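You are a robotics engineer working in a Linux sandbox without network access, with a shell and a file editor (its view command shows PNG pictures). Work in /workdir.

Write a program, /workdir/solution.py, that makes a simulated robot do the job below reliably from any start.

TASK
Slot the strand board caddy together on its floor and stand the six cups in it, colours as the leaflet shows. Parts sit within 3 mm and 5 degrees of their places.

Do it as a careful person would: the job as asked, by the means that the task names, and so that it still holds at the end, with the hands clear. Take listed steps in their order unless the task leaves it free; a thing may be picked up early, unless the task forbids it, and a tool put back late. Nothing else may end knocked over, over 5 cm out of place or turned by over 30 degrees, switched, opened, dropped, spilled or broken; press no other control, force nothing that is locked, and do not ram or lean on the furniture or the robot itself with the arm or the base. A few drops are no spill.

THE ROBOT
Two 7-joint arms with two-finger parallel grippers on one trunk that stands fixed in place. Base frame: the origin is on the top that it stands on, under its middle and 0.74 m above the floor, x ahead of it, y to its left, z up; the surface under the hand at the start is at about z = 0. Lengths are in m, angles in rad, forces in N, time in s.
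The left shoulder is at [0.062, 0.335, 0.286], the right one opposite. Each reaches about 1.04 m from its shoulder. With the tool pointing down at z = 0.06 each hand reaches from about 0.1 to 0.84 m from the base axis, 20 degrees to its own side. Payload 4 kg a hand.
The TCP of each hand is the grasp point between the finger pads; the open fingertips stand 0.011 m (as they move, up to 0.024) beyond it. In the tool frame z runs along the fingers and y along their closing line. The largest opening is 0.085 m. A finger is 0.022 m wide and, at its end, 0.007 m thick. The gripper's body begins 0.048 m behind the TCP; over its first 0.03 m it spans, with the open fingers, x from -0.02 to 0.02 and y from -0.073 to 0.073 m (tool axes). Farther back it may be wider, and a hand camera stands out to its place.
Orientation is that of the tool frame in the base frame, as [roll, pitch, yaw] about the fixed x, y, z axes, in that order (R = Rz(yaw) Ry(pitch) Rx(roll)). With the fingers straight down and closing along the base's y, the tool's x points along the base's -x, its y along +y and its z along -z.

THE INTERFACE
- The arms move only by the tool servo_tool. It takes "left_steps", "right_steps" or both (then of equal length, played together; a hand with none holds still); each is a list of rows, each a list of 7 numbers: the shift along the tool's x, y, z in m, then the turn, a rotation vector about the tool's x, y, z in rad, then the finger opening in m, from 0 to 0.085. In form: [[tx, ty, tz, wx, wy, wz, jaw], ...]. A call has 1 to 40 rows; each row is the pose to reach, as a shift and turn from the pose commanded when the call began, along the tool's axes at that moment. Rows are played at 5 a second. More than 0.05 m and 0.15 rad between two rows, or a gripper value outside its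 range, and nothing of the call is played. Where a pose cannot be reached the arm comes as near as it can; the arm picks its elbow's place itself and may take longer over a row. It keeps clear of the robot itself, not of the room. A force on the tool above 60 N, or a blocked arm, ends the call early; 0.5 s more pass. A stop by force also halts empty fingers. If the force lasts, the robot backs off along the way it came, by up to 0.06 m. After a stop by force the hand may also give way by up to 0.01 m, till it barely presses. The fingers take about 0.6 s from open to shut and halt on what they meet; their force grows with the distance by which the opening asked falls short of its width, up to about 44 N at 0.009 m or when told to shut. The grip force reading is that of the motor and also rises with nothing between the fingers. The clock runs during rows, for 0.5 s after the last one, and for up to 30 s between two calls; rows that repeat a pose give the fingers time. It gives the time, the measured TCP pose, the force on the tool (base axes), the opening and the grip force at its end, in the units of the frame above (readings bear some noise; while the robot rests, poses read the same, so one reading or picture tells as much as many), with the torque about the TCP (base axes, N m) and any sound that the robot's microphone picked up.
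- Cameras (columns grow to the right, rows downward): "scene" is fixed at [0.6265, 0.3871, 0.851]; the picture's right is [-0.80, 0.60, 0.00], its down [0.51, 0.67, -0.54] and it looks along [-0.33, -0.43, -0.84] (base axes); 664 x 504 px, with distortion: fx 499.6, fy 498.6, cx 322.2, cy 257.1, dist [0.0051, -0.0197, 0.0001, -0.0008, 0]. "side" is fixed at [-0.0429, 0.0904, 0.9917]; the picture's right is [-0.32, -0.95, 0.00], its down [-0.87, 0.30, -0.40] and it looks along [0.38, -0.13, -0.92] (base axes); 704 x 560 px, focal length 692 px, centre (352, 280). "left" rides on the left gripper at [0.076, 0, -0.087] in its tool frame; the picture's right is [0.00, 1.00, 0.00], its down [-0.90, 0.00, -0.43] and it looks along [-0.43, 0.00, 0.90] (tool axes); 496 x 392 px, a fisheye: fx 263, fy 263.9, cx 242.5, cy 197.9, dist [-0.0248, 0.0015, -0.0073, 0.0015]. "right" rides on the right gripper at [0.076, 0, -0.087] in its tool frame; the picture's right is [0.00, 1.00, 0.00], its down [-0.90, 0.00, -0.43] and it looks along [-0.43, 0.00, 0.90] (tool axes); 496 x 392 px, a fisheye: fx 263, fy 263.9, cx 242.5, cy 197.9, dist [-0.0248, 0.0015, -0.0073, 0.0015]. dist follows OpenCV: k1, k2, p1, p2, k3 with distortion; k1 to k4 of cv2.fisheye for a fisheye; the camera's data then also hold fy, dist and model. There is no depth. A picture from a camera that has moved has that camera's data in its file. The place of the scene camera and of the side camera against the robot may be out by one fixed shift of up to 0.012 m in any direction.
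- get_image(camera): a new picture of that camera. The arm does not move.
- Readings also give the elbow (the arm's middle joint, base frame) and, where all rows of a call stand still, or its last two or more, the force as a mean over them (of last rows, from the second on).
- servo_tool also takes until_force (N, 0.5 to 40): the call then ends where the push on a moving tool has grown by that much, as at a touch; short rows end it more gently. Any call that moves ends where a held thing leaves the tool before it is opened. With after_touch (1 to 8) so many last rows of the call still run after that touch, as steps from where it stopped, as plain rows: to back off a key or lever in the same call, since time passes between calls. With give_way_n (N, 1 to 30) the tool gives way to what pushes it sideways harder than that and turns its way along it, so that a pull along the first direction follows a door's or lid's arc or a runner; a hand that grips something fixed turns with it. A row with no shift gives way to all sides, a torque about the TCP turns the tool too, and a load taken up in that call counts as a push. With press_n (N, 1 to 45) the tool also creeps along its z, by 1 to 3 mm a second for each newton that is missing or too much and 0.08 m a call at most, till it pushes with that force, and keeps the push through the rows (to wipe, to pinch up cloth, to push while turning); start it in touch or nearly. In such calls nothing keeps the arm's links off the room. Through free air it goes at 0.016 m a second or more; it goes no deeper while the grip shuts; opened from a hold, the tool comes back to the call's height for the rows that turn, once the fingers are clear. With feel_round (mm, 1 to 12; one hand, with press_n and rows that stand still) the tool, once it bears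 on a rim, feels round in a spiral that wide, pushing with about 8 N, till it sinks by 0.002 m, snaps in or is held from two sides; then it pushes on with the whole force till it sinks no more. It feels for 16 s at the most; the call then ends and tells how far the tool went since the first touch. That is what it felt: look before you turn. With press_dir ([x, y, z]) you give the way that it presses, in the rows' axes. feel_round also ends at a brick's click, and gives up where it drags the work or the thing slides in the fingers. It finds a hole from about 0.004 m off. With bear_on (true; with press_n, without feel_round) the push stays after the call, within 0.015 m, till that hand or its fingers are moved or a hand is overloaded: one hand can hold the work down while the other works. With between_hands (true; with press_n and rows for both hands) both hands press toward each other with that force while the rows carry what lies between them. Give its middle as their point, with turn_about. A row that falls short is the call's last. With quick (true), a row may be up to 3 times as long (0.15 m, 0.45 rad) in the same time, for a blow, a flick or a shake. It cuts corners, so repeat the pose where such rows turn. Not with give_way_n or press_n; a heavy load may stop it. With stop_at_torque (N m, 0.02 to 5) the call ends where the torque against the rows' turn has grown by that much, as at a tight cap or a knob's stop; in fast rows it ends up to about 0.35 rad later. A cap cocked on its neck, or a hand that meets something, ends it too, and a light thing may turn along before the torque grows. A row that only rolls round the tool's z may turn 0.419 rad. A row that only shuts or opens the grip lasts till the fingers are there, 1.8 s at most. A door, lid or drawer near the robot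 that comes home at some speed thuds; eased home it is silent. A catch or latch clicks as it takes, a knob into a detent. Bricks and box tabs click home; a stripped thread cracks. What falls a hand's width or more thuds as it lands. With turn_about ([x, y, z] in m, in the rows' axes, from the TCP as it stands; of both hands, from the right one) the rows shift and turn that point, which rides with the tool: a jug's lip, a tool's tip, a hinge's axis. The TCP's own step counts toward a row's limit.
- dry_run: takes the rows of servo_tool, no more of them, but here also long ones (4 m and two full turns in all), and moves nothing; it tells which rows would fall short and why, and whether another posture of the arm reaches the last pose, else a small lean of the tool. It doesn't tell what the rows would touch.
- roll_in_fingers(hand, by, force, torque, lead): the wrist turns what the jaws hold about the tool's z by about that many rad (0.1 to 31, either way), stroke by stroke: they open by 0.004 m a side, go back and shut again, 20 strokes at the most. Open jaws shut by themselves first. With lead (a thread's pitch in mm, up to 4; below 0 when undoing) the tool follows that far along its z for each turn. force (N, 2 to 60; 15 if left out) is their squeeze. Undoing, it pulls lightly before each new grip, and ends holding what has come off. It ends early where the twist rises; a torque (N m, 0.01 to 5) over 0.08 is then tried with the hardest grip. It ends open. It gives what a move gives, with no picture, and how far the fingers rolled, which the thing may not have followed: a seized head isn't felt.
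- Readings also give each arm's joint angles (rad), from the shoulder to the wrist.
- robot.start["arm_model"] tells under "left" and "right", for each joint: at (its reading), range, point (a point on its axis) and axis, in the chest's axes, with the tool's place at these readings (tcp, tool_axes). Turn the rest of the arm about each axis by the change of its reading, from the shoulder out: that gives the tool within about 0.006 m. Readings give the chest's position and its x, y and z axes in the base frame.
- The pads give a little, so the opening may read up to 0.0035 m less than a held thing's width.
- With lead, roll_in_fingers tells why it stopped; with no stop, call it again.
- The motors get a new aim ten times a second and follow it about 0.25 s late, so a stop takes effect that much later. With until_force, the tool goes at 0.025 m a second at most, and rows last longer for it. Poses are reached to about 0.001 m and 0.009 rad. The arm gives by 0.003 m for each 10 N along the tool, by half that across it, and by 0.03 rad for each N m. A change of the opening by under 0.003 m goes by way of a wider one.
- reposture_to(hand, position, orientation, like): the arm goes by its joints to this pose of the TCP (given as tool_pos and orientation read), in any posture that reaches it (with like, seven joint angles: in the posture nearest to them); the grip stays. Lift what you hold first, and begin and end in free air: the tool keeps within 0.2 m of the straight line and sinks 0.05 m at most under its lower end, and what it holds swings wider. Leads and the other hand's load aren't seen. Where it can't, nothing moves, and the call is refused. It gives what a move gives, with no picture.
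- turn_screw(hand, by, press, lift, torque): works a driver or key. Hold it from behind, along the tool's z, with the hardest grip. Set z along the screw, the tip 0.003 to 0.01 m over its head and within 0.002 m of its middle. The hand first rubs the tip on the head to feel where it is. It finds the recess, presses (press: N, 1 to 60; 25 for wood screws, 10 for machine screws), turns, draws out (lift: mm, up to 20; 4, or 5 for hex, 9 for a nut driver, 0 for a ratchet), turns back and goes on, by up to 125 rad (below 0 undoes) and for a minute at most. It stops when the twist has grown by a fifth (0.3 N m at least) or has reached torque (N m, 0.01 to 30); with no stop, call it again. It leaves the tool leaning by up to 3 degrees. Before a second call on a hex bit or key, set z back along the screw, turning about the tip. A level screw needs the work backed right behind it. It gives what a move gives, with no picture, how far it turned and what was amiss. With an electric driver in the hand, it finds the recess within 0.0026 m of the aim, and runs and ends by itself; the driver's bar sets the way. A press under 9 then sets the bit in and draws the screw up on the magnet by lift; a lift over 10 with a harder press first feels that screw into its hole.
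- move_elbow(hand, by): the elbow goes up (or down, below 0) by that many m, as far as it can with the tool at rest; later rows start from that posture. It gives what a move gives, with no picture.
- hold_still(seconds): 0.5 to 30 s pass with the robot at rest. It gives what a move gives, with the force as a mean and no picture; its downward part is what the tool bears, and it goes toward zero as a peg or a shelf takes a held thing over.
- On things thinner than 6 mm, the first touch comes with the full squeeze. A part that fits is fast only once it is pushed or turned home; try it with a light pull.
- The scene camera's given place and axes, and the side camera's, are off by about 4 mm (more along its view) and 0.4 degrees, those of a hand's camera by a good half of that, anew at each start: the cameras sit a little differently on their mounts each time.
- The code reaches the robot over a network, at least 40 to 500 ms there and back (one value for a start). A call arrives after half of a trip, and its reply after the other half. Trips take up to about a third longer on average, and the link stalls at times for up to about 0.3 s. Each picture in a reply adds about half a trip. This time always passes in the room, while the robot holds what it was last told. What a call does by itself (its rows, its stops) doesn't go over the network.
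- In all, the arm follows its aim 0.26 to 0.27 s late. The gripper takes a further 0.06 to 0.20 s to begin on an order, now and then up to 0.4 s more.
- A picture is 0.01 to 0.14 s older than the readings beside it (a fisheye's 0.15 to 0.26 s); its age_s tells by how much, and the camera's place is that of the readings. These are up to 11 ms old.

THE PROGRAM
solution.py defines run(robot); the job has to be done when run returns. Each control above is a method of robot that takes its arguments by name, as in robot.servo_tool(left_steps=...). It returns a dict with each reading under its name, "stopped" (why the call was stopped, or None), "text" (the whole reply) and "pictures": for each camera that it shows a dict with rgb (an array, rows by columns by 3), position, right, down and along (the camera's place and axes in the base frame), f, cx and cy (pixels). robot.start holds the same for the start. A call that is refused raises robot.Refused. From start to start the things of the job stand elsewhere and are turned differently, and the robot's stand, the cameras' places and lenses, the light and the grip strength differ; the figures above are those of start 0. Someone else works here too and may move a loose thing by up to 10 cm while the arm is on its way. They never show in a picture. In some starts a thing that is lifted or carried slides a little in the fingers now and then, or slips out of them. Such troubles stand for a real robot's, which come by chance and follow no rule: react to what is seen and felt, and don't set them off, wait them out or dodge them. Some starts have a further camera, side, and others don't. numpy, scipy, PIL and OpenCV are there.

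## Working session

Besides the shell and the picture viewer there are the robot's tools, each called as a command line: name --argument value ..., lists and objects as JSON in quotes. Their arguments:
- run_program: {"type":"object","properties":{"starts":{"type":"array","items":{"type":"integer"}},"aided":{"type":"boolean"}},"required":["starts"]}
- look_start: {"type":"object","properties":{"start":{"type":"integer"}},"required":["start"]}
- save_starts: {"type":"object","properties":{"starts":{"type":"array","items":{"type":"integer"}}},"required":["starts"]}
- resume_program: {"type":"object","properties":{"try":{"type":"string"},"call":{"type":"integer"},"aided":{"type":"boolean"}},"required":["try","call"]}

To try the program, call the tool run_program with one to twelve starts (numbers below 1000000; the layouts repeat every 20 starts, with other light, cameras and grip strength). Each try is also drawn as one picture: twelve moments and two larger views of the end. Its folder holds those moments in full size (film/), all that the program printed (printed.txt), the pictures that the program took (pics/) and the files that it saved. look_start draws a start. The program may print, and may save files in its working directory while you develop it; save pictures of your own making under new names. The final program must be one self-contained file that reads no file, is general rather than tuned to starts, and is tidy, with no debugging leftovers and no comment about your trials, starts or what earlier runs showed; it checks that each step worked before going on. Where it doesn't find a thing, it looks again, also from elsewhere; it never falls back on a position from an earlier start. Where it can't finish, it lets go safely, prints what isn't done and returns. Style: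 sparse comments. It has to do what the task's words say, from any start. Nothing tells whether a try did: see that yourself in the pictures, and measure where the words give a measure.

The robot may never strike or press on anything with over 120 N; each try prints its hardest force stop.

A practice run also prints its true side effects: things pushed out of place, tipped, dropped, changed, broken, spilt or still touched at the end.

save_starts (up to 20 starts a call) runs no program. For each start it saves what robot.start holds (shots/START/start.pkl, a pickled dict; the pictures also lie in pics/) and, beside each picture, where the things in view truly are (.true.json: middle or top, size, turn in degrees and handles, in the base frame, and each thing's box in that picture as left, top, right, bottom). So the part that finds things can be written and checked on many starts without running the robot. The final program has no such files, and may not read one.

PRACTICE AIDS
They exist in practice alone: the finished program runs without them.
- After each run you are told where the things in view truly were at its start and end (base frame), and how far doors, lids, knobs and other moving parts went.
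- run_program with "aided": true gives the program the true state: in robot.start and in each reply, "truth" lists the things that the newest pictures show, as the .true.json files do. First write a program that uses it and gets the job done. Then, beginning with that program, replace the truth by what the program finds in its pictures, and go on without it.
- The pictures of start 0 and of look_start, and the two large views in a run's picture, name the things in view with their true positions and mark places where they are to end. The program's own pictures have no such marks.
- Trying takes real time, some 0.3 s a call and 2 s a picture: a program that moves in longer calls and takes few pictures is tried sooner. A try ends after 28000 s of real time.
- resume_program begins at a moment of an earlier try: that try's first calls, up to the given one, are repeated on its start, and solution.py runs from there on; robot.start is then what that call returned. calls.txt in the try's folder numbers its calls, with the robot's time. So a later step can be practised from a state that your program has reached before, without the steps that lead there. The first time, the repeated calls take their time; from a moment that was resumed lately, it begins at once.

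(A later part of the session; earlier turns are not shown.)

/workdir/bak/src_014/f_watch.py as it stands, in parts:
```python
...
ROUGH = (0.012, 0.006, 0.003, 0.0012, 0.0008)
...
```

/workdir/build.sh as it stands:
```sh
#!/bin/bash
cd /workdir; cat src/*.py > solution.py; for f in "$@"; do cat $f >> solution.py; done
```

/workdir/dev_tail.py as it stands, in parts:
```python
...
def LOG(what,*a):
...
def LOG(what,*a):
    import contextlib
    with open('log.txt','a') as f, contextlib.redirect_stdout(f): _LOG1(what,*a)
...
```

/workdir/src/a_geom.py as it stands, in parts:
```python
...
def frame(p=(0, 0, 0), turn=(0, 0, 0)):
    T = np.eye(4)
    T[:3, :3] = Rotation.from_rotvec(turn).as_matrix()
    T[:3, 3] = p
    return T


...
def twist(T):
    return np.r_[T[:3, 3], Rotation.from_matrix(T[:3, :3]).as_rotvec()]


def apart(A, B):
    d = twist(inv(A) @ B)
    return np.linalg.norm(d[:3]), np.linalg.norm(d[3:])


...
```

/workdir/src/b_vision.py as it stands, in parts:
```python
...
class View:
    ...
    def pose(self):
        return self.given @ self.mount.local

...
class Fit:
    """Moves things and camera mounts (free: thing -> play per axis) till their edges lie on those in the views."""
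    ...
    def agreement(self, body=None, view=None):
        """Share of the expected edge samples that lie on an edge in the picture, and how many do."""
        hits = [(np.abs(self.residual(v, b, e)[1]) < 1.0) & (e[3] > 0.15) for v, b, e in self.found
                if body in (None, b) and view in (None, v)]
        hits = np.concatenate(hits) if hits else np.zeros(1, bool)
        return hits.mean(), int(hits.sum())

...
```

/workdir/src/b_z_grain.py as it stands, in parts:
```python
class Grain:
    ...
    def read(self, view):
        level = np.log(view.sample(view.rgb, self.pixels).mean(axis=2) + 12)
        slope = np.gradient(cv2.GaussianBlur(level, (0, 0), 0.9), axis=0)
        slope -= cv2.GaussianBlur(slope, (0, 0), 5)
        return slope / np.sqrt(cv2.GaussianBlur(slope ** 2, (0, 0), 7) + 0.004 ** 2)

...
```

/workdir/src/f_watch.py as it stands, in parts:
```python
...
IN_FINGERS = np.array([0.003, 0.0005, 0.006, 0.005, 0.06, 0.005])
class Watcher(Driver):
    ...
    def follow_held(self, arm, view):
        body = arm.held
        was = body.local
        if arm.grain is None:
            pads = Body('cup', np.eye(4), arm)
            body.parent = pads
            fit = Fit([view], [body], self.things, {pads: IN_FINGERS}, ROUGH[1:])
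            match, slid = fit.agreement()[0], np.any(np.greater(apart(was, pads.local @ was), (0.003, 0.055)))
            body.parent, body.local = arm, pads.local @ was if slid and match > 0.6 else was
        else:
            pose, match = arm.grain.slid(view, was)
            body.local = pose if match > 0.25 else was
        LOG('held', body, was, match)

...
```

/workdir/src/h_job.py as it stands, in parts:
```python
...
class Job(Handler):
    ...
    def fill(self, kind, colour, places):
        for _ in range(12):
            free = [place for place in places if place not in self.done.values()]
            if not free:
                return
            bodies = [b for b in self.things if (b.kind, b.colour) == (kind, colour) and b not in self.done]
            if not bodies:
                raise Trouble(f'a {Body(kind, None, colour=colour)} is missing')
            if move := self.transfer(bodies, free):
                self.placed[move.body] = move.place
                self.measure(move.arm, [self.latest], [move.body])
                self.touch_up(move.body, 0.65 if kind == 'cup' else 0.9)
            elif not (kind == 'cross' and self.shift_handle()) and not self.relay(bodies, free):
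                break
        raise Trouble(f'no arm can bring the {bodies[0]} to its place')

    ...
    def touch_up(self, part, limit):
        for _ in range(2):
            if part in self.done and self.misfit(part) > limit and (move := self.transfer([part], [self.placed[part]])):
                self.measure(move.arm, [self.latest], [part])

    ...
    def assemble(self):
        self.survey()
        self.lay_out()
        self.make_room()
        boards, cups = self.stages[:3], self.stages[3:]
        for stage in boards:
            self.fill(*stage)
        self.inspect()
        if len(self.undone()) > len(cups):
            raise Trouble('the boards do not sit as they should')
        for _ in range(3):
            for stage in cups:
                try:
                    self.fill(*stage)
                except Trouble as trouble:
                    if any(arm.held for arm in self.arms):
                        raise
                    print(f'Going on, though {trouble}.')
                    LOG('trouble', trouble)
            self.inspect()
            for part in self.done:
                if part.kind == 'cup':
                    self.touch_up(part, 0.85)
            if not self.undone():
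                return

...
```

```bash
cd /workdir; for r in runs/027_* runs/028_*; do echo -n "$r: "; grep "seat" $r/log.txt | tail -6 | grep cup | sed -E 's/.*off ([0-9.]+) turn ([0-9.]+).*/\1/' | tr '\n' ' '; echo; done; grep -E "seat red|centre|==" runs/028_start202/log.txt | tail -22 | cut -c1-170
```

```text
runs/027_start117: 1.6 1.1 0.9 1.4 0.5 2.4 
runs/027_start128: 0.6 1.3 1.0 0.7 0.8 0.4 
runs/027_start32: 1.1 0.6 0.2 0.7 0.4 0.8 
runs/027_start35: 1.4 0.1 1.5 0.9 0.8 0.7 
runs/027_start36: 0.8 1.2 1.4 0.8 0.4 1.0 
runs/027_start42: 0.9 0.5 1.3 0.5 0.9 0.4 
runs/027_start67: 0.6 0.5 0.8 0.8 1.0 0.7 
runs/027_start74: 
runs/027_start76: 0.4 0.8 1.8 0.4 0.3 0.7 
runs/027_start84: 0.8 0.6 0.5 1.0 0.8 0.7 
runs/028_start200: 
runs/028_start201: 0.9 1.7 2.0 0.8 0.2 1.0 
runs/028_start202: 1.1 1.3 0.5 1.6 0.5 0.7 
runs/028_start203: 1.0 2.5 1.2 0.4 0.6 1.5 
runs/028_start204: 
runs/028_start205: 1.0 1.2 0.9 1.6 0.6 1.0 
runs/028_start206: 0.7 0.5 1.3 0.6 1.2 0.6 
runs/028_start207: 0.8 1.0 0.9 1.1 0.9 1.2 
runs/028_start208: 
runs/028_start209: 1.7 1.3 0.5 0.7 0.4 0.4 
runs/028_start210: 
runs/028_start74: 
621    centre [ 0.  -0.  -0.  -2.3  4.2 -2.2] [-0.9  0.4  0.5]
627 == right yellow cup [  -0.   -24.7   65.2    0.  3141.    60.9] to [  283.5  -157.4    12.     -0.     -0.  -3134.9] w 0.0028
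670    centre [ 0.5  0.6  0.   0.8 -1.7 -1.8] [-0.2 -0.1 -0.4]
672    centre [-0.6 -1.  -0.1  2.2  0.2 -0.9] [-0.1  0.   0.7]
674    centre [-0.2  0.4 -0.   2.2  0.2 -0.9] [ 0.  -0.2 -1. ]
679 == right blue cup [   24.7    -0.     65.2 -2201.9 -2201.9    42.7] to [346.1 -94.3  12.    0.    0.    7.9] w 0.0028
715    centre [-0.3 -0.4 -0.1 -2.7 -2.2  0.2] [-0.2 -0.6 -0.4]
721 == left red cup [  -24.7     0.     65.2 -2201.9  2201.9   -42.7] to [283.  -95.   12.    0.    0.    8.1] w 0.0028
766    centre [-1.1 -0.1 -0.  -0.4 -0.7  4.9] [-0.6  0.4 -0.3]
769    centre [ 0.6 -0.6  0.   0.8 -1.  -4. ] [-0.2  0.3 -1. ]
770    centre [ 0.1  0.1  0.   1.8 -0.7  4.9] [ 0.5 -0.4  0.3]
775    seat red cup [-1.1  0.4  0.6] at [281.  -94.1  43.6] off 1.3 turn 0.5 ag 1.00 like 0.94 0.82
775 == right red cup [    3.5   -24.7    66.9 -3087.5    -6.    309.8] to [ 346.5 -219.8   12.     0.     0.    11.7] w 0.0028
816    centre [ 1.2  1.5 -0.3  0.  -1.7  2. ] [ 0.2  0.6 -0.2]
819    centre [-1.  -0.9  0.2 -1.2 -0.4 -5.9] [ 0.8 -0.7  0. ]
820    centre [ 0.3  0.  -0.   1.6 -0.1  2.9] [ 0.3 -0.1  0.2]
825    seat red cup [ 0.1 -0.4  0.4] at [ 347.  -220.7   43.4] off 0.6 turn 0.7 ag 0.92 like 0.96 0.84
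825 == left blue cup [  -24.7     0.     65.2 -2201.9  2201.9   -42.7] to [ 283.9 -220.7   12.     0.     0.     7.1] w 0.0028
869    centre [ 1.2  0.3 -0.  -0.7 -3.   3.6] [-0.9 -0.8  0.2]
872    centre [-0.1 -0.3  0.1  2.9  8.8 -5.7] [-0.2  0.1 -0.7]
895    seat red cup [-1.5  0.6  0.2] at [280.9 -93.8  43.2] off 1.6 turn 0.5 ag 0.87 like 0.84 0.89
895    seat red cup [ 0.3 -0.1  0.4] at [ 347.1 -219.8   43.4] off 0.5 turn 0.7 ag 0.91 like 0.81 1.00
```

```bash
cd /workdir; for r in 027_start117 028_start203 028_start206; do echo $r; grep -E "seat [a-z]+ cup|centre|== .* cup|cup h|SLID" runs/$r/log.txt | cut -c1-140 | sed 's/ ag .*//' | tail -42 | grep -v "centre" ; done
```

```text
027_start117
510 == left yellow cup [   0.     0.    60.8 3141.6    0.     0. ] to [ 303.8   -0.5   12.     0.     0.  -561.7] w 0.0506
546    cup h 4.0 [ 1.8 -0.1 -0.1]
553    seat yellow cup [ 0.  -0.5  0.1] at [303.6  -1.   43.1] off 0.5 turn 0.6
553 == left yellow cup [    0.     -0.     60.8  2221.4 -2221.4    -0. ] to [ 356.8  -34.1   12.     0.     0.  1008.4] w 0.0506
581    cup h 5.7 [ 0.2  0.5 -0.1]
589    seat yellow cup [0.5 0.6 0.2] at [357.4 -33.6  43.2] off 0.8 turn 0.3
589 == right blue cup [ -24.7    0.    65.2 2201.9 2201.9   42.7] to [ 270.1  -54.    12.     0.     0.  1009. ] w 0.0028
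634    cup h 3.8 [ 0.1  0.  -0.6]
   SLID [ 0.3 -2.5 27.2] match 0.88
642    seat blue cup [ 0.3 -1.1  0.2] at [270.4 -55.2  43.2] off 1.1 turn 0.9
642 == right red cup [   24.7    -0.     65.2 -2201.9 -2201.9    42.7] to [ 323.3  -87.9   12.     0.     0.  -565.8] w 0.0028
672    cup h 6.1 [ 0.   0.2 -0.7]
679    seat red cup [0.7 0.6 0.2] at [324.  -87.4  43.2] off 0.9 turn 0.1
679 == left red cup [   0.    24.7   65.2 3102.8    0.     0. ] to [ 337.7   52.2   12.     0.     0.  -566.3] w 0.0028
726    cup h 3.9 [ 0.2  0.6 -0.4]
734    seat red cup [0.  0.6 0.1] at [337.2  53.2  43.1] off 0.6 turn 0.2
734 == right blue cup [   24.7    -0.     65.2  2201.9 -2201.9   -42.7] to [ 390.4   19.1   12.     0.     0.  1009.1] w 0.0028
780    cup h 6.3 [ 0.3  0.3 -1.1]
   SLID [ 0.2 -3.1 15.2] match 0.88
788    seat blue cup [-1.7  0.   0.4] at [388.3  18.6  43.4] off 1.7 turn 0.5
811    seat yellow cup [-1.3 -0.8 -0.4] at [302.5  -1.5  42.6] off 1.6 turn 0.3
811    seat yellow cup [-0.8 -0.4 -0.8] at [356.2 -34.9  42.2] off 1.1 turn 1.2
811    seat blue cup [ 0.6 -0.7 -0.1] at [270.6 -54.5  42.9] off 0.9 turn 0.5
811    seat red cup [0.5 1.2 0.1] at [323.7 -86.4  43.1] off 1.4 turn 0.2
811    seat red cup [-0.4  0.3  0.1] at [337.1  52.8  43.1] off 0.5 turn 0.5
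811    seat blue cup [-2.3 -0.6 -0.2] at [388.4  18.1  42.8] off 2.4 turn 0.9
028_start203
623    seat yellow cup [-1.1  0.3  0.1] at [ 420.2 -193.    43.1] off 1.2 turn 0.1
623 == right yellow cup [   0.     0.    60.8 3141.6    0.     0. ] to [ 403.5 -253.7   12.     0.     0.  1282.9] w 0.0506
   SLID [ 0.4 -0.5 43.9] match 0.63
654    cup h 43.2 [0.7 0.  0.4]
662    cup h 4.4 [ 1.1 -0.3  0. ]
670    seat yellow cup [-1.2 -1.3  0.3] at [ 401.9 -255.    43.3] off 1.8 turn 0.3
670 == right blue cup [   24.7    -0.     65.2  2201.9 -2201.9   -42.7] to [ 360.8 -175.4   12.     0.     0.  1280.5] w 0.0028
706    cup h 4.6 [ 0.1 -0.1 -1.3]
712    seat blue cup [ 0.7 -0.7  0.5] at [ 362.1 -175.7   43.5] off 1.0 turn 0.6
712 == right red cup [  -0.    24.7   65.2    0.  3141.   -60.9] to [ 343.3 -235.4   12.     0.     0.  2850.1] w 0.0028
730 == right red cup [  -0.    24.7   65.2    0.  3141.   -60.9] to [ 343.3 -235.4   12.     0.     0.  2850.1] w 0.0028
763    cup h 6.3 [0.  0.2 0.6]
769    seat red cup [ 0.1 -0.2  0.5] at [ 342.6 -235.6   43.5] off 0.6 turn 0.5
769 == right red cup [   7.6   24.6   67.6 3025.5  -13.4 -692.5] to [ 481.3 -211.4   12.     0.     0.  -292.6] w 0.0028
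800    cup h 5.3 [-0.2 -0.3  0.5]
   SLID [ 0.7 -1.2 27.2] match 0.79
808    seat red cup [-2.2  0.   0.4] at [ 479.7 -211.1   43.4] off 2.2 turn 0.3
808 == right red cup [   25.     -0.     72.2 -2201.9 -2201.9    42.7] to [ 481.8 -211.1   12.     0.     0.  -289.4] w 0.0028
841    cup h 0.7 [-0.1 -0.5 -0.7]
848    seat red cup [-0.  -0.8  0.3] at [ 481.5 -212.3   43.3] off 0.8 turn 0.3
848 == right blue cup [   24.7    -0.     65.2  2201.9 -2201.9   -42.7] to [ 463.6 -271.9   12.     0.     0.  -288.8] w 0.0028
881    cup h 3.8 [ 0.4  0.1 -0.4]
891    seat blue cup [-0.9  0.9  0.3] at [ 462.9 -271.1   43.3] off 1.3 turn 0.7
913    seat yellow cup [-0.9 -0.4 -0.2] at [ 420.4 -193.4   42.8] off 1.0 turn 0.7
913    seat yellow cup [-1.7 -1.9  0. ] at [ 401.7 -255.3   43. ] off 2.5 turn 0.3
913    seat blue cup [ 0.5 -1.1  0.2] at [ 361.5 -176.2   43.2] off 1.2 turn 0.8
913    seat red cup [-0.2 -0.3  0.1] at [ 342.8 -235.7   43.1] off 0.4 turn 0.4
913    seat red cup [ 0.3 -0.2 -0.4] at [ 482.1 -211.2   42.6] off 0.6 turn 0.8
913    seat blue cup [-1.3  0.5 -0.3] at [ 462.4 -270.9   42.7] off 1.5 turn 0.5
028_start206
658    seat yellow cup [ 1.1  0.1 -0. ] at [ 237.9 -149.8   43. ] off 1.1 turn 0.1
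658 == left yellow cup [    0.      5.6    63.5  1971.7 -1971.7   451.3] to [360.  -30.    0.    0.    0.  170.4] w 0.0506
710    cup h -0.1 [-0.6  0.7  2.2]
714 == left yellow cup [   0.     0.    60.8 3141.6    0.     0. ] to [ 174.7 -160.6   12.     0.     0.   170.4] w 0.0506
748    cup h 4.5 [-0.4 -0.6 -0.2]
755    seat yellow cup [-0.6 -0.3  0.1] at [ 174.1 -160.7   43.1] off 0.7 turn 0.0
755 == left blue cup [   24.7    -0.     65.2  2201.9 -2201.9   -42.7] to [226.1 -87.7  12.    0.    0.  170.6] w 0.0028
788    cup h 5.2 [ 1.1  0.5 -0.1]
797    seat blue cup [ 0.7 -0.8  0.2] at [227.4 -88.6  43.2] off 1.1 turn 0.5
797 == right red cup [   24.7    -0.     65.2  2201.9 -2201.9   -42.7] to [ 164.6  -98.4   12.     0.     0.  1741.5] w 0.0028
849    cup h 5.3 [ 0.1 -0.8  0.2]
   SLID [-0. -0.  0.] match 0.00
856    seat red cup [-0.2  0.1  0.1] at [163.7 -98.6  43.1] off 0.2 turn 0.2
856 == right red cup [   24.7    -0.     65.2  2201.9 -2201.9   -42.7] to [ 247.3 -212.2   12.     0.     0.   170.4] w 0.0028
890    cup h 4.0 [ 0.5 -0.1 -0.3]
898    seat red cup [-0.3 -0.9  0.3] at [ 247.2 -213.    43.3] off 1.0 turn 0.3
898 == right blue cup [    0.     -0.     60.8  2221.4 -2221.4    -0. ] to [ 360.   -30.     0.     0.     0.  1738.5] w 0.0506
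930    cup h -0.1 [ 0.4 -0.8  0.6]
934 == left blue cup [  -24.7     0.     65.2 -2201.9  2201.9   -42.7] to [ 185.3 -222.5   12.     0.     0.  1738.5] w 0.0028
978    cup h 5.6 [-0.7  0.6 -0.3]
987    seat blue cup [-0.3 -0.   0.3] at [ 185.5 -222.2   43.3] off 0.5 turn 0.5
1003    seat yellow cup [0.5 0.1 0.5] at [ 237.5 -149.6   43.5] off 0.7 turn 0.0
1003    seat yellow cup [-0.5 -0.2 -0.1] at [ 174.5 -160.7   42.9] off 0.5 turn 0.3
1003    seat blue cup [ 0.1 -1.2  0.5] at [226.4 -88.8  43.5] off 1.3 turn 0.5
1003    seat red cup [ 0.1 -0.5  0.3] at [164.3 -98.9  43.3] off 0.6 turn 0.4
1003    seat red cup [-0.7 -1.   0.4] at [ 247.  -212.7   43.4] off 1.2 turn 0.7
1003    seat blue cup [-0.3  0.4  0.3] at [ 185.3 -222.    43.3] off 0.6 turn 0.3
```

```bash
cd /workdir; python - <<'E'
def sub(p,a,b):
    s=open(p).read(); assert s.count(a)==1,(p,a,s.count(a)); open(p,'w').write(s.replace(a,b))
sub('src/f_watch.py','''            fit = Fit([view], [body], self.things, {pads: IN_FINGERS}, ROUGH[1:])
            match, slid = fit.agreement()[0], np.any(np.greater(apart(was, pads.local @ was), (0.003, 0.055)))
            body.parent, body.local = arm, pads.local @ was if slid and match > 0.6 else was
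''','''            match = Fit([view], [body], self.things, {pads: IN_FINGERS}, ROUGH[1:]).agreement()[0]
            slide = twist(pads.local)
            turned, sunk = abs(slide[4]) > 0.055, arm.pose[2, :3] @ slide[:3] < -0.003
            body.parent = arm
            if match > 0.6 and (turned or sunk):
                body.local = frame(slide[:3], slide[3:] * turned) @ was
''')
sub('src/h_job.py',"0.65 if kind == 'cup' else 0.9","0.6 if kind == 'cup' else 0.9")
sub('src/h_job.py',"self.touch_up(part, 0.85)","self.touch_up(part, 0.75)")
E
cat >> dev_tail.py <<'E'
_run=run
def run(robot):
    import resource
    _run(robot); LOG('say','MEM',resource.getrusage(resource.RUSAGE_SELF).ru_maxrss//1024,resource.getrlimit(resource.RLIMIT_AS))
E
./build.sh dev_tail.py; rm -rf runs/00* runs/01[0-4]*
```

```text
(no output)
```

run_program --starts '[74,200,204,208,210,211,212,213,214,215,216,217]'

```text
start 74: the program ran to its end; ended at 846 s after 340 calls; force stops 0; side effects: none; picture: runs/029_start74/film.png
truly, at the start (base frame, m): caddy floor middle [0.418, 0.238, 0.006], turned -177.0 degrees; caddy side middle [0.152, 0.629, 0.034], turned -117.0 degrees; caddy side middle [0.249, 0.58, 0.034], turned -117.0 degrees; cross board middle [0.184, 0.612, 0.028], turned -117.0 degrees; cross board middle [0.217, 0.596, 0.028], turned -117.0 degrees; cross board middle [0.281, 0.564, 0.028], turned -117.0 degrees; cross board middle [0.313, 0.548, 0.028], turned -117.0 degrees; handle board middle [0.345, 0.532, 0.066], turned -117.0 degrees; red parts cup middle [0.063, 0.123, 0.031], turned -99.0 degrees; red parts cup middle [0.209, 0.022, 0.031], turned 74.0 degrees; yellow parts cup middle [0.562, -0.028, 0.031], turned 1.0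 degrees; yellow parts cup middle [0.471, 0.038, 0.031], turned 135.0 degrees; blue parts cup middle [0.239, 0.107, 0.031], turned 36.0 degrees; blue parts cup middle [0.211, 0.23, 0.031], turned -100.0 degrees; spacer sleeve middle [0.385, -0.115, 0.011], turned -90.0 degrees; spacer sleeve middle [0.33, -0.115, 0.011], turned -90.0 degrees
truly, at the end (base frame, m): caddy floor middle [0.427, 0.234, 0.006], turned -177.0 degrees; caddy side middle [0.431, 0.171, 0.029], turned -177.0 degrees; caddy side middle [0.425, 0.297, 0.029], turned -177.0 degrees; cross board middle [0.397, 0.232, 0.034], turned 93.0 degrees; cross board middle [0.46, 0.235, 0.034], turned 93.0 degrees; cross board middle [0.522, 0.238, 0.034], turned -87.0 degrees; cross board middle [0.334, 0.228, 0.034], turned -87.0 degrees; handle board middle [0.428, 0.233, 0.072], turned -177.0 degrees; red parts cup middle [0.489, 0.268, 0.043], turned 3.0 degrees; red parts cup middle [0.367, 0.199, 0.043], turned 93.0 degrees; yellow parts cup middle [0.426, 0.265, 0.043], turned 3.0 degrees; yellow parts cup middle [0.43, 0.202, 0.043], turned -177.0 degrees; blue parts cup middle [0.362, 0.262, 0.043], turned -177.0 degrees; blue parts cup middle [0.492, 0.206, 0.043], turned -86.0 degrees; caddy leaflet middle [0.679, 0.259, 0.133], turned -90.0 degrees; spacer sleeve middle [0.385, -0.115, 0.011], turned -90.0 degrees
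The caddy is together and the six cups stand in it.

start 200: the program ran to its end; ended at 770 s after 298 calls; force stops 0; side effects: none; picture: runs/029_start200/film.png
truly, at the start (base frame, m): caddy floor middle [0.215, -0.099, 0.006], turned -10.0 degrees; caddy side middle [0.305, 0.167, 0.034], turned -87.0 degrees; caddy side middle [0.413, 0.172, 0.034], turned -87.0 degrees; cross board middle [0.341, 0.169, 0.028], turned -87.0 degrees; cross board middle [0.377, 0.171, 0.028], turned -87.0 degrees; cross board middle [0.448, 0.174, 0.028], turned -87.0 degrees; cross board middle [0.484, 0.176, 0.028], turned -87.0 degrees; handle board middle [0.52, 0.178, 0.066], turned -87.0 degrees; red parts cup middle [0.45, -0.012, 0.031], turned -160.0 degrees; red parts cup middle [0.352, -0.28, 0.031], turned -129.0 degrees; yellow parts cup middle [0.523, -0.374, 0.031], turned -163.0 degrees; yellow parts cup middle [0.297, -0.401, 0.031], turned -74.0 degrees; blue parts cup middle [0.501, -0.25, 0.031], turned 157.0 degrees; blue parts cup middle [0.413, -0.142, 0.031], turned -156.0 degrees; spacer sleeve middle [0.385, -0.465, 0.011], turned -90.0 degrees; spacer sleeve middle [0.33, -0.465, 0.011], turned -90.0 degrees
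truly, at the end (base frame, m): caddy floor middle [0.218, -0.101, 0.006], turned -9.0 degrees; caddy side middle [0.228, -0.04, 0.029], turned -9.0 degrees; caddy side middle [0.208, -0.164, 0.029], turned 171.0 degrees; cross board middle [0.311, -0.117, 0.034], turned -99.0 degrees; cross board middle [0.249, -0.107, 0.034], turned -99.0 degrees; cross board middle [0.186, -0.097, 0.034], turned -99.0 degrees; cross board middle [0.124, -0.087, 0.034], turned -99.0 degrees; handle board middle [0.218, -0.102, 0.072], turned 171.0 degrees; red parts cup middle [0.151, -0.123, 0.043], turned 171.0 degrees; red parts cup middle [0.286, -0.08, 0.043], turned 171.0 degrees; yellow parts cup middle [0.223, -0.069, 0.043], turned -99.0 degrees; yellow parts cup middle [0.213, -0.133, 0.043], turned -99.0 degrees; blue parts cup middle [0.275, -0.143, 0.043], turned 171.0 degrees; blue parts cup middle [0.16, -0.06, 0.043], turned -99.0 degrees; flanged bush middle [0.25, -0.475, 0.015], turned -90.0 degrees; slotted board holder middle [0.413, 0.173, 0.011], turned -87.0 degrees
The caddy is together and the six cups stand in it.

start 204: the program ran to its end; ended at 854 s after 314 calls; force stops 0; side effects: none; picture: runs/029_start204/film.png
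truly, at the start (base frame, m): caddy floor middle [0.339, -0.183, 0.006], turned -103.0 degrees; caddy side middle [0.244, 0.091, 0.034], turned -73.0 degrees; caddy side middle [0.347, 0.123, 0.034], turned -73.0 degrees; cross board middle [0.278, 0.102, 0.028], turned -73.0 degrees; cross board middle [0.312, 0.113, 0.028], turned -73.0 degrees; cross board middle [0.381, 0.134, 0.028], turned -73.0 degrees; cross board middle [0.415, 0.145, 0.028], turned -73.0 degrees; handle board middle [0.45, 0.156, 0.066], turned -73.0 degrees; red parts cup middle [0.288, -0.53, 0.031], turned -53.0 degrees; red parts cup middle [0.581, -0.464, 0.031], turned 8.0 degrees; yellow parts cup middle [0.093, -0.188, 0.031], turned -104.0 degrees; yellow parts cup middle [0.161, -0.392, 0.031], turned -154.0 degrees; blue parts cup middle [0.48, -0.375, 0.031], turned -86.0 degrees; blue parts cup middle [0.323, -0.429, 0.031], turned 117.0 degrees; caddy leaflet middle [0.67, -0.192, 0.133], turned -91.0 degrees; spacer sleeve middle [0.385, -0.615, 0.011], turned -90.0 degrees
truly, at the end (base frame, m): caddy floor middle [0.339, -0.183, 0.006], turned -103.0 degrees; caddy side middle [0.4, -0.198, 0.029], turned -103.0 degrees; caddy side middle [0.277, -0.169, 0.029], turned -103.0 degrees; cross board middle [0.36, -0.091, 0.034], turned -13.0 degrees; cross board middle [0.346, -0.153, 0.034], turned -13.0 degrees; cross board middle [0.331, -0.214, 0.034], turned -13.0 degrees; cross board middle [0.317, -0.275, 0.034], turned -13.0 degrees; handle board middle [0.338, -0.183, 0.072], turned -103.0 degrees; red parts cup middle [0.356, -0.251, 0.043], turned -13.0 degrees; red parts cup middle [0.323, -0.113, 0.043], turned 77.0 degrees; yellow parts cup middle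 [0.308, -0.176, 0.043], turned -103.0 degrees; yellow parts cup middle [0.369, -0.191, 0.043], turned -103.0 degrees; blue parts cup middle [0.384, -0.13, 0.043], turned -13.0 degrees; blue parts cup middle [0.293, -0.237, 0.043], turned 166.0 degrees; caddy leaflet middle [0.67, -0.192, 0.133], turned -91.0 degrees; slotted board holder middle [0.347, 0.123, 0.011], turned -73.0 degrees
The caddy is together and the six cups stand in it.

start 208: the program ran to its end; ended at 948 s after 324 calls; force stops 0; side effects: none; picture: runs/029_start208/film.png
truly, at the start (base frame, m): caddy floor middle [0.386, -0.037, 0.006], turned 86.0 degrees; caddy side middle [0.241, 0.257, 0.034], turned -69.0 degrees; caddy side middle [0.342, 0.296, 0.034], turned -69.0 degrees; cross board middle [0.275, 0.27, 0.028], turned -69.0 degrees; cross board middle [0.309, 0.283, 0.028], turned -69.0 degrees; cross board middle [0.376, 0.308, 0.028], turned -69.0 degrees; cross board middle [0.41, 0.321, 0.028], turned -69.0 degrees; handle board middle [0.443, 0.334, 0.066], turned -69.0 degrees; red parts cup middle [0.534, -0.29, 0.031], turned 157.0 degrees; red parts cup middle [0.401, -0.332, 0.031], turned 61.0 degrees; yellow parts cup middle [0.2, 0.014, 0.031], turned 37.0 degrees; yellow parts cup middle [0.053, -0.17, 0.031], turned 173.0 degrees; blue parts cup middle [0.429, -0.239, 0.031], turned 151.0 degrees; blue parts cup middle [0.096, -0.03, 0.031], turned 163.0 degrees; caddy leaflet middle [0.636, 0.078, 0.133], turned -87.0 degrees; slotted board holder middle [0.342, 0.296, 0.011], turned -69.0 degrees
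truly, at the end (base frame, m): caddy floor middle [0.391, -0.037, 0.006], turned 86.0 degrees; caddy side middle [0.329, -0.032, 0.029], turned -94.0 degrees; caddy side middle [0.455, -0.041, 0.029], turned -94.0 degrees; cross board middle [0.385, -0.131, 0.034], turned 176.0 degrees; cross board middle [0.39, -0.068, 0.034], turned 176.0 degrees; cross board middle [0.394, -0.005, 0.034], turned 176.0 degrees; cross board middle [0.398, 0.058, 0.034], turned 176.0 degrees; handle board middle [0.392, -0.036, 0.072], turned -94.0 degrees; red parts cup middle [0.365, 0.029, 0.043], turned 176.0 degrees; red parts cup middle [0.419, -0.101, 0.043], turned 87.0 degrees; yellow parts cup middle [0.423, -0.039, 0.043], turned 86.0 degrees; yellow parts cup middle [0.36, -0.036, 0.043], turned 176.0 degrees; blue parts cup middle [0.427, 0.023, 0.043], turned 176.0 degrees; blue parts cup middle [0.357, -0.097, 0.043], turned 176.0 degrees; caddy leaflet middle [0.636, 0.078, 0.133], turned -87.0 degrees; spacer sleeve middle [0.385, -0.415, 0.011], turned -90.0 degrees
The caddy is together and the six cups stand in it.

start 210: the program ran to its end; ended at 873 s after 316 calls; force stops 0; side effects: none; picture: runs/029_start210/film.png
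truly, at the start (base frame, m): caddy floor middle [0.341, -0.124, 0.006], turned -100.0 degrees; caddy side middle [0.268, 0.234, 0.034], turned -109.0 degrees; caddy side middle [0.37, 0.199, 0.034], turned -109.0 degrees; cross board middle [0.302, 0.223, 0.028], turned -109.0 degrees; cross board middle [0.336, 0.211, 0.028], turned -109.0 degrees; cross board middle [0.404, 0.187, 0.028], turned -109.0 degrees; cross board middle [0.438, 0.175, 0.028], turned -109.0 degrees; handle board middle [0.472, 0.163, 0.066], turned -109.0 degrees; red parts cup middle [0.096, -0.201, 0.031], turned -170.0 degrees; red parts cup middle [0.558, -0.308, 0.031], turned 6.0 degrees; yellow parts cup middle [0.449, -0.373, 0.031], turned -99.0 degrees; yellow parts cup middle [0.526, -0.469, 0.031], turned 53.0 degrees; blue parts cup middle [0.509, -0.227, 0.031], turned -64.0 degrees; blue parts cup middle [0.321, -0.324, 0.031], turned -117.0 degrees; slotted board holder middle [0.37, 0.199, 0.011], turned -109.0 degrees; caddy leaflet middle [0.672, -0.035, 0.133], turned -89.0 degrees
truly, at the end (base frame, m): caddy floor middle [0.338, -0.121, 0.006], turned -100.0 degrees; caddy side middle [0.275, -0.111, 0.029], turned -100.0 degrees; caddy side middle [0.399, -0.132, 0.029], turned -100.0 degrees; cross board middle [0.332, -0.152, 0.034], turned 170.0 degrees; cross board middle [0.343, -0.09, 0.034], turned 171.0 degrees; cross board middle [0.353, -0.028, 0.034], turned 170.0 degrees; cross board middle [0.322, -0.214, 0.034], turned 170.0 degrees; handle board middle [0.338, -0.121, 0.072], turned -100.0 degrees; red parts cup middle [0.318, -0.056, 0.043], turned -99.0 degrees; red parts cup middle [0.358, -0.188, 0.043], turned -10.0 degrees; yellow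 parts cup middle [0.369, -0.127, 0.043], turned -100.0 degrees; yellow parts cup middle [0.307, -0.117, 0.043], turned 80.0 degrees; blue parts cup middle [0.297, -0.179, 0.043], turned -99.0 degrees; blue parts cup middle [0.379, -0.064, 0.043], turned 170.0 degrees; caddy leaflet middle [0.672, -0.035, 0.133], turned -89.0 degrees; slotted board holder middle [0.37, 0.199, 0.011], turned -109.0 degrees
The caddy is together and the six cups stand in it.

start 211: the program ran to its end; ended at 753 s after 301 calls; force stops 0; side effects: none; picture: runs/029_start211/film.png
truly, at the start (base frame, m): caddy floor middle [0.388, 0.0, 0.006], turned 9.0 degrees; caddy side middle [0.195, 0.297, 0.034], turned -100.0 degrees; caddy side middle [0.301, 0.279, 0.034], turned -100.0 degrees; cross board middle [0.23, 0.291, 0.028], turned -100.0 degrees; cross board middle [0.266, 0.285, 0.028], turned -100.0 degrees; cross board middle [0.337, 0.273, 0.028], turned -100.0 degrees; cross board middle [0.372, 0.266, 0.028], turned -100.0 degrees; handle board middle [0.408, 0.26, 0.066], turned -100.0 degrees; red parts cup middle [0.202, -0.08, 0.031], turned 113.0 degrees; red parts cup middle [0.287, -0.162, 0.031], turned -37.0 degrees; yellow parts cup middle [0.367, -0.319, 0.031], turned 142.0 degrees; yellow parts cup middle [0.405, -0.227, 0.031], turned -34.0 degrees; blue parts cup middle [0.577, -0.291, 0.031], turned 77.0 degrees; blue parts cup middle [0.257, -0.26, 0.031], turned -129.0 degrees; caddy leaflet middle [0.657, 0.039, 0.133], turned -87.0 degrees; slotted board holder middle [0.301, 0.279, 0.011], turned -100.0 degrees
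truly, at the end (base frame, m): caddy floor middle [0.393, 0.004, 0.006], turned 9.0 degrees; caddy side middle [0.383, 0.066, 0.029], turned -171.0 degrees; caddy side middle [0.403, -0.058, 0.029], turned -171.0 degrees; cross board middle [0.299, -0.011, 0.034], turned -81.0 degrees; cross board middle [0.362, -0.001, 0.034], turned -81.0 degrees; cross board middle [0.424, 0.009, 0.034], turned -81.0 degrees; cross board middle [0.486, 0.019, 0.034], turned -81.0 degrees; handle board middle [0.393, 0.004, 0.072], turned -171.0 degrees; red parts cup middle [0.451, 0.045, 0.043], turned 99.0 degrees; red parts cup middle [0.337, -0.037, 0.043], turned -81.0 degrees; yellow parts cup middle [0.389, 0.035, 0.043], turned -171.0 degrees; yellow parts cup middle [0.399, -0.028, 0.043], turned 9.0 degrees; blue parts cup middle [0.326, 0.025, 0.043], turned 99.0 degrees; blue parts cup middle [0.461, -0.017, 0.043], turned -170.0 degrees; caddy leaflet middle [0.657, 0.039, 0.133], turned -87.0 degrees; slotted board holder middle [0.305, 0.278, 0.011], turned -100.0 degrees
The caddy is together and the six cups stand in it.

start 212: the program ran to its end; ended at 768 s after 313 calls; force stops 0; side effects: none; picture: runs/029_start212/film.png
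truly, at the start (base frame, m): caddy floor middle [0.157, -0.149, 0.006], turned 178.0 degrees; caddy side middle [0.148, 0.085, 0.034], turned -75.0 degrees; caddy side middle [0.252, 0.113, 0.034], turned -75.0 degrees; cross board middle [0.183, 0.094, 0.028], turned -75.0 degrees; cross board middle [0.218, 0.104, 0.028], turned -75.0 degrees; cross board middle [0.287, 0.122, 0.028], turned -75.0 degrees; cross board middle [0.322, 0.132, 0.028], turned -75.0 degrees; handle board middle [0.357, 0.141, 0.066], turned -75.0 degrees; red parts cup middle [0.39, -0.15, 0.031], turned 149.0 degrees; red parts cup middle [0.411, -0.38, 0.031], turned -27.0 degrees; yellow parts cup middle [0.165, -0.344, 0.031], turned -99.0 degrees; yellow parts cup middle [0.38, -0.55, 0.031], turned 0.0 degrees; blue parts cup middle [0.174, -0.447, 0.031], turned 150.0 degrees; blue parts cup middle [0.275, -0.361, 0.031], turned -95.0 degrees; caddy leaflet middle [0.568, -0.115, 0.133], turned -92.0 degrees; spacer sleeve middle [0.285, -0.565, 0.011], turned -90.0 degrees
truly, at the end (base frame, m): caddy floor middle [0.194, -0.149, 0.006], turned 178.0 degrees; caddy side middle [0.192, -0.211, 0.029], turned -2.0 degrees; caddy side middle [0.197, -0.086, 0.029], turned 178.0 degrees; cross board middle [0.163, -0.147, 0.034], turned -92.0 degrees; cross board middle [0.226, -0.15, 0.034], turned -92.0 degrees; cross board middle [0.289, -0.152, 0.034], turned -92.0 degrees; cross board middle [0.1, -0.145, 0.034], turned -92.0 degrees; handle board middle [0.194, -0.149, 0.072], turned -2.0 degrees; red parts cup middle [0.13, -0.178, 0.043], turned 88.0 degrees; red parts cup middle [0.259, -0.119, 0.043], turned -2.0 degrees; yellow parts cup middle [0.192, -0.181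, 0.043], turned 178.0 degrees; yellow parts cup middle [0.196, -0.116, 0.043], turned 88.0 degrees; blue parts cup middle [0.256, -0.182, 0.043], turned 178.0 degrees; blue parts cup middle [0.132, -0.114, 0.043], turned -92.0 degrees; slotted board holder middle [0.252, 0.113, 0.011], turned -75.0 degrees; caddy leaflet middle [0.568, -0.115, 0.133], turned -92.0 degrees
The caddy is together and the six cups stand in it.

start 213: the program ran to its end; ended at 793 s after 293 calls; force stops 0; side effects: none; picture: runs/029_start213/film.png
truly, at the start (base frame, m): caddy floor middle [0.374, -0.137, 0.006], turned -94.0 degrees; caddy side middle [0.253, 0.17, 0.034], turned -68.0 degrees; caddy side middle [0.353, 0.21, 0.034], turned -68.0 degrees; cross board middle [0.287, 0.183, 0.028], turned -68.0 degrees; cross board middle [0.32, 0.197, 0.028], turned -68.0 degrees; cross board middle [0.387, 0.224, 0.028], turned -68.0 degrees; cross board middle [0.42, 0.237, 0.028], turned -68.0 degrees; handle board middle [0.454, 0.251, 0.066], turned -68.0 degrees; red parts cup middle [0.226, -0.082, 0.031], turned 47.0 degrees; red parts cup middle [0.19, -0.311, 0.031], turned 81.0 degrees; yellow parts cup middle [0.518, -0.373, 0.031], turned -143.0 degrees; yellow parts cup middle [0.432, -0.352, 0.031], turned 108.0 degrees; blue parts cup middle [0.511, -0.104, 0.031], turned 92.0 degrees; blue parts cup middle [0.29, -0.349, 0.031], turned 114.0 degrees; slotted board holder middle [0.353, 0.21, 0.011], turned -68.0 degrees; caddy leaflet middle [0.673, -0.082, 0.133], turned -88.0 degrees
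truly, at the end (base frame, m): caddy floor middle [0.374, -0.137, 0.006], turned -93.0 degrees; caddy side middle [0.311, -0.133, 0.029], turned -93.0 degrees; caddy side middle [0.437, -0.139, 0.029], turned -93.0 degrees; cross board middle [0.372, -0.168, 0.034], turned -3.0 degrees; cross board middle [0.375, -0.105, 0.034], turned -3.0 degrees; cross board middle [0.378, -0.042, 0.034], turned -3.0 degrees; cross board middle [0.369, -0.231, 0.034], turned 177.0 degrees; handle board middle [0.373, -0.137, 0.072], turned -93.0 degrees; red parts cup middle [0.403, -0.201, 0.043], turned -3.0 degrees; red parts cup middle [0.345, -0.073, 0.043], turned 87.0 degrees; yellow parts cup middle [0.342, -0.135, 0.043], turned -93.0 degrees; yellow parts cup middle [0.405, -0.139, 0.043], turned 87.0 degrees; blue parts cup middle [0.34, -0.198, 0.043], turned 87.0 degrees; blue parts cup middle [0.409, -0.075, 0.043], turned 87.0 degrees; caddy leaflet middle [0.673, -0.082, 0.133], turned -88.0 degrees; slotted board holder middle [0.353, 0.21, 0.011], turned -68.0 degrees
The caddy is together and the six cups stand in it.

start 214: the program ran to its end; ended at 903 s after 356 calls; force stops 0; side effects: none; picture: runs/029_start214/film.png
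truly, at the start (base frame, m): caddy floor middle [0.418, 0.238, 0.006], turned -177.0 degrees; caddy side middle [0.152, 0.629, 0.034], turned -117.0 degrees; caddy side middle [0.249, 0.58, 0.034], turned -117.0 degrees; cross board middle [0.184, 0.612, 0.028], turned -117.0 degrees; cross board middle [0.217, 0.596, 0.028], turned -117.0 degrees; cross board middle [0.281, 0.564, 0.028], turned -117.0 degrees; cross board middle [0.313, 0.548, 0.028], turned -117.0 degrees; handle board middle [0.345, 0.532, 0.066], turned -117.0 degrees; red parts cup middle [0.063, 0.123, 0.031], turned -99.0 degrees; red parts cup middle [0.209, 0.022, 0.031], turned 74.0 degrees; yellow parts cup middle [0.562, -0.028, 0.031], turned 1.0 degrees; yellow parts cup middle [0.471, 0.038, 0.031], turned 135.0 degrees; blue parts cup middle [0.239, 0.107, 0.031], turned 36.0 degrees; blue parts cup middle [0.211, 0.23, 0.031], turned -100.0 degrees; spacer sleeve middle [0.385, -0.115, 0.011], turned -90.0 degrees; spacer sleeve middle [0.33, -0.115, 0.011], turned -90.0 degrees
truly, at the end (base frame, m): caddy floor middle [0.421, 0.237, 0.006], turned -177.0 degrees; caddy side middle [0.424, 0.175, 0.029], turned -177.0 degrees; caddy side middle [0.417, 0.3, 0.029], turned -177.0 degrees; cross board middle [0.389, 0.235, 0.034], turned 93.0 degrees; cross board middle [0.451, 0.239, 0.034], turned 93.0 degrees; cross board middle [0.514, 0.243, 0.034], turned -87.0 degrees; cross board middle [0.326, 0.232, 0.034], turned 93.0 degrees; handle board middle [0.42, 0.237, 0.072], turned -177.0 degrees; red parts cup middle [0.482, 0.272, 0.043], turned 3.0 degrees; red parts cup middle [0.36, 0.201, 0.043], turned 94.0 degrees; yellow parts cup middle [0.422, 0.206, 0.043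], turned 4.0 degrees; yellow parts cup middle [0.419, 0.268, 0.043], turned -177.0 degrees; blue parts cup middle [0.356, 0.265, 0.043], turned 93.0 degrees; blue parts cup middle [0.484, 0.21, 0.043], turned -176.0 degrees; caddy leaflet middle [0.679, 0.259, 0.133], turned -90.0 degrees; spacer sleeve middle [0.385, -0.115, 0.011], turned -90.0 degrees
The caddy is together and the six cups stand in it.

start 215: the program ran to its end; ended at 760 s after 292 calls; force stops 0; side effects: none; picture: runs/029_start215/film.png
truly, at the start (base frame, m): caddy floor middle [0.354, -0.094, 0.006], turned -91.0 degrees; caddy side middle [0.225, 0.262, 0.034], turned -109.0 degrees; caddy side middle [0.327, 0.226, 0.034], turned -109.0 degrees; cross board middle [0.259, 0.25, 0.028], turned -109.0 degrees; cross board middle [0.293, 0.238, 0.028], turned -109.0 degrees; cross board middle [0.361, 0.214, 0.028], turned -109.0 degrees; cross board middle [0.395, 0.202, 0.028], turned -109.0 degrees; handle board middle [0.428, 0.19, 0.066], turned -109.0 degrees; red parts cup middle [0.164, -0.114, 0.031], turned 58.0 degrees; red parts cup middle [0.44, -0.305, 0.031], turned 114.0 degrees; yellow parts cup middle [0.353, -0.267, 0.031], turned 104.0 degrees; yellow parts cup middle [0.385, -0.399, 0.031], turned -178.0 degrees; blue parts cup middle [0.495, -0.144, 0.031], turned 123.0 degrees; blue parts cup middle [0.204, -0.345, 0.031], turned 170.0 degrees; caddy leaflet middle [0.664, -0.122, 0.133], turned -92.0 degrees; slotted board holder middle [0.327, 0.226, 0.011], turned -109.0 degrees
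truly, at the end (base frame, m): caddy floor middle [0.356, -0.092, 0.006], turned -91.0 degrees; caddy side middle [0.293, -0.091, 0.029], turned -91.0 degrees; caddy side middle [0.419, -0.093, 0.029], turned -91.0 degrees; cross board middle [0.354, -0.186, 0.034], turned 179.0 degrees; cross board middle [0.356, -0.123, 0.034], turned 179.0 degrees; cross board middle [0.357, -0.06, 0.034], turned 179.0 degrees; cross board middle [0.358, 0.003, 0.034], turned 179.0 degrees; handle board middle [0.356, -0.092, 0.072], turned -91.0 degrees; red parts cup middle [0.325, -0.028, 0.043], turned 89.0 degrees; red parts cup middle [0.386, -0.156, 0.043], turned 89.0 degrees; yellow parts cup middle [0.323, -0.091, 0.043], turned 89.0 degrees; yellow parts cup middle [0.387, -0.093, 0.043], turned -91.0 degrees; blue parts cup middle [0.322, -0.155, 0.043], turned 89.0 degrees; blue parts cup middle [0.388, -0.031, 0.043], turned 179.0 degrees; caddy leaflet middle [0.664, -0.122, 0.133], turned -92.0 degrees; slotted board holder middle [0.327, 0.226, 0.011], turned -110.0 degrees
The caddy is together and the six cups stand in it.

start 216: the program ran to its end; ended at 838 s after 300 calls; force stops 0; side effects: none; picture: runs/029_start216/film.png
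truly, at the start (base frame, m): caddy floor middle [0.3, -0.07, 0.006], turned -167.0 degrees; caddy side middle [0.171, 0.23, 0.034], turned -104.0 degrees; caddy side middle [0.276, 0.204, 0.034], turned -104.0 degrees; cross board middle [0.206, 0.221, 0.028], turned -104.0 degrees; cross board middle [0.241, 0.213, 0.028], turned -104.0 degrees; cross board middle [0.311, 0.195, 0.028], turned -104.0 degrees; cross board middle [0.346, 0.187, 0.028], turned -104.0 degrees; handle board middle [0.381, 0.178, 0.066], turned -104.0 degrees; red parts cup middle [0.488, -0.376, 0.031], turned 136.0 degrees; red parts cup middle [0.005, -0.212, 0.031], turned 175.0 degrees; yellow parts cup middle [0.399, -0.243, 0.031], turned 12.0 degrees; yellow parts cup middle [0.41, -0.5, 0.031], turned -36.0 degrees; blue parts cup middle [0.277, -0.263, 0.031], turned 49.0 degrees; blue parts cup middle [0.079, -0.106, 0.031], turned 132.0 degrees; caddy leaflet middle [0.562, -0.034, 0.133], turned -88.0 degrees; slotted board holder middle [0.276, 0.204, 0.011], turned -104.0 degrees
truly, at the end (base frame, m): caddy floor middle [0.303, -0.07, 0.006], turned -167.0 degrees; caddy side middle [0.289, -0.009, 0.029], turned -167.0 degrees; caddy side middle [0.318, -0.132, 0.029], turned -167.0 degrees; cross board middle [0.395, -0.049, 0.034], turned -77.0 degrees; cross board middle [0.334, -0.063, 0.034], turned -77.0 degrees; cross board middle [0.272, -0.078, 0.034], turned -77.0 degrees; cross board middle [0.211, -0.093, 0.034], turned -77.0 degrees; handle board middle [0.303, -0.071, 0.072], turned -166.0 degrees; red parts cup middle [0.249, -0.115, 0.043], turned -167.0 degrees; red parts cup middle [0.358, -0.026, 0.043], turned -167.0 degrees; yellow parts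 cup middle [0.295, -0.04, 0.043], turned 13.0 degrees; yellow parts cup middle [0.311, -0.101, 0.043], turned 12.0 degrees; blue parts cup middle [0.236, -0.054, 0.043], turned 103.0 degrees; blue parts cup middle [0.373, -0.086, 0.043], turned -166.0 degrees; caddy leaflet middle [0.562, -0.034, 0.133], turned -88.0 degrees; slotted board holder middle [0.275, 0.204, 0.011], turned -104.0 degrees
The caddy is together and the six cups stand in it.

start 217: the program ran to its end; ended at 791 s after 320 calls; force stops 0; side effects: none; picture: runs/029_start217/film.png
truly, at the start (base frame, m): caddy floor middle [0.33, -0.015, 0.006], turned 59.0 degrees; caddy side middle [0.262, 0.365, 0.034], turned -108.0 degrees; caddy side middle [0.364, 0.332, 0.034], turned -108.0 degrees; cross board middle [0.296, 0.354, 0.028], turned -108.0 degrees; cross board middle [0.33, 0.343, 0.028], turned -108.0 degrees; cross board middle [0.399, 0.32, 0.028], turned -108.0 degrees; cross board middle [0.433, 0.309, 0.028], turned -108.0 degrees; handle board middle [0.467, 0.298, 0.066], turned -108.0 degrees; red parts cup middle [0.21, -0.328, 0.031], turned -42.0 degrees; red parts cup middle [0.294, -0.348, 0.031], turned 166.0 degrees; yellow parts cup middle [0.373, -0.212, 0.031], turned -58.0 degrees; yellow parts cup middle [0.512, -0.011, 0.031], turned 6.0 degrees; blue parts cup middle [0.55, -0.234, 0.031], turned -161.0 degrees; blue parts cup middle [0.512, -0.357, 0.031], turned 24.0 degrees; caddy leaflet middle [0.667, 0.071, 0.133], turned -91.0 degrees; slotted board holder middle [0.364, 0.332, 0.011], turned -108.0 degrees
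truly, at the end (base frame, m): caddy floor middle [0.333, -0.013, 0.006], turned 59.0 degrees; caddy side middle [0.278, 0.019, 0.029], turned -121.0 degrees; caddy side middle [0.387, -0.046, 0.029], turned -121.0 degrees; cross board middle [0.38, 0.068, 0.034], turned -31.0 degrees; cross board middle [0.316, -0.041, 0.034], turned 149.0 degrees; cross board middle [0.284, -0.095, 0.034], turned 149.0 degrees; cross board middle [0.348, 0.014, 0.034], turned 149.0 degrees; handle board middle [0.333, -0.013, 0.072], turned -121.0 degrees; red parts cup middle [0.338, 0.057, 0.043], turned -31.0 degrees; red parts cup middle [0.327, -0.083, 0.043], turned 149.0 degrees; yellow parts cup middle [0.359, -0.03, 0.043], turned -31.0 degrees; yellow parts cup middle [0.305, 0.003, 0.043], turned -31.0 degrees; blue parts cup middle [0.272, -0.05, 0.043], turned -121.0 degrees; blue parts cup middle [0.392, 0.024, 0.043], turned 59.0 degrees; caddy leaflet middle [0.667, 0.071, 0.133], turned -91.0 degrees
The caddy is together and the six cups stand in it.
```

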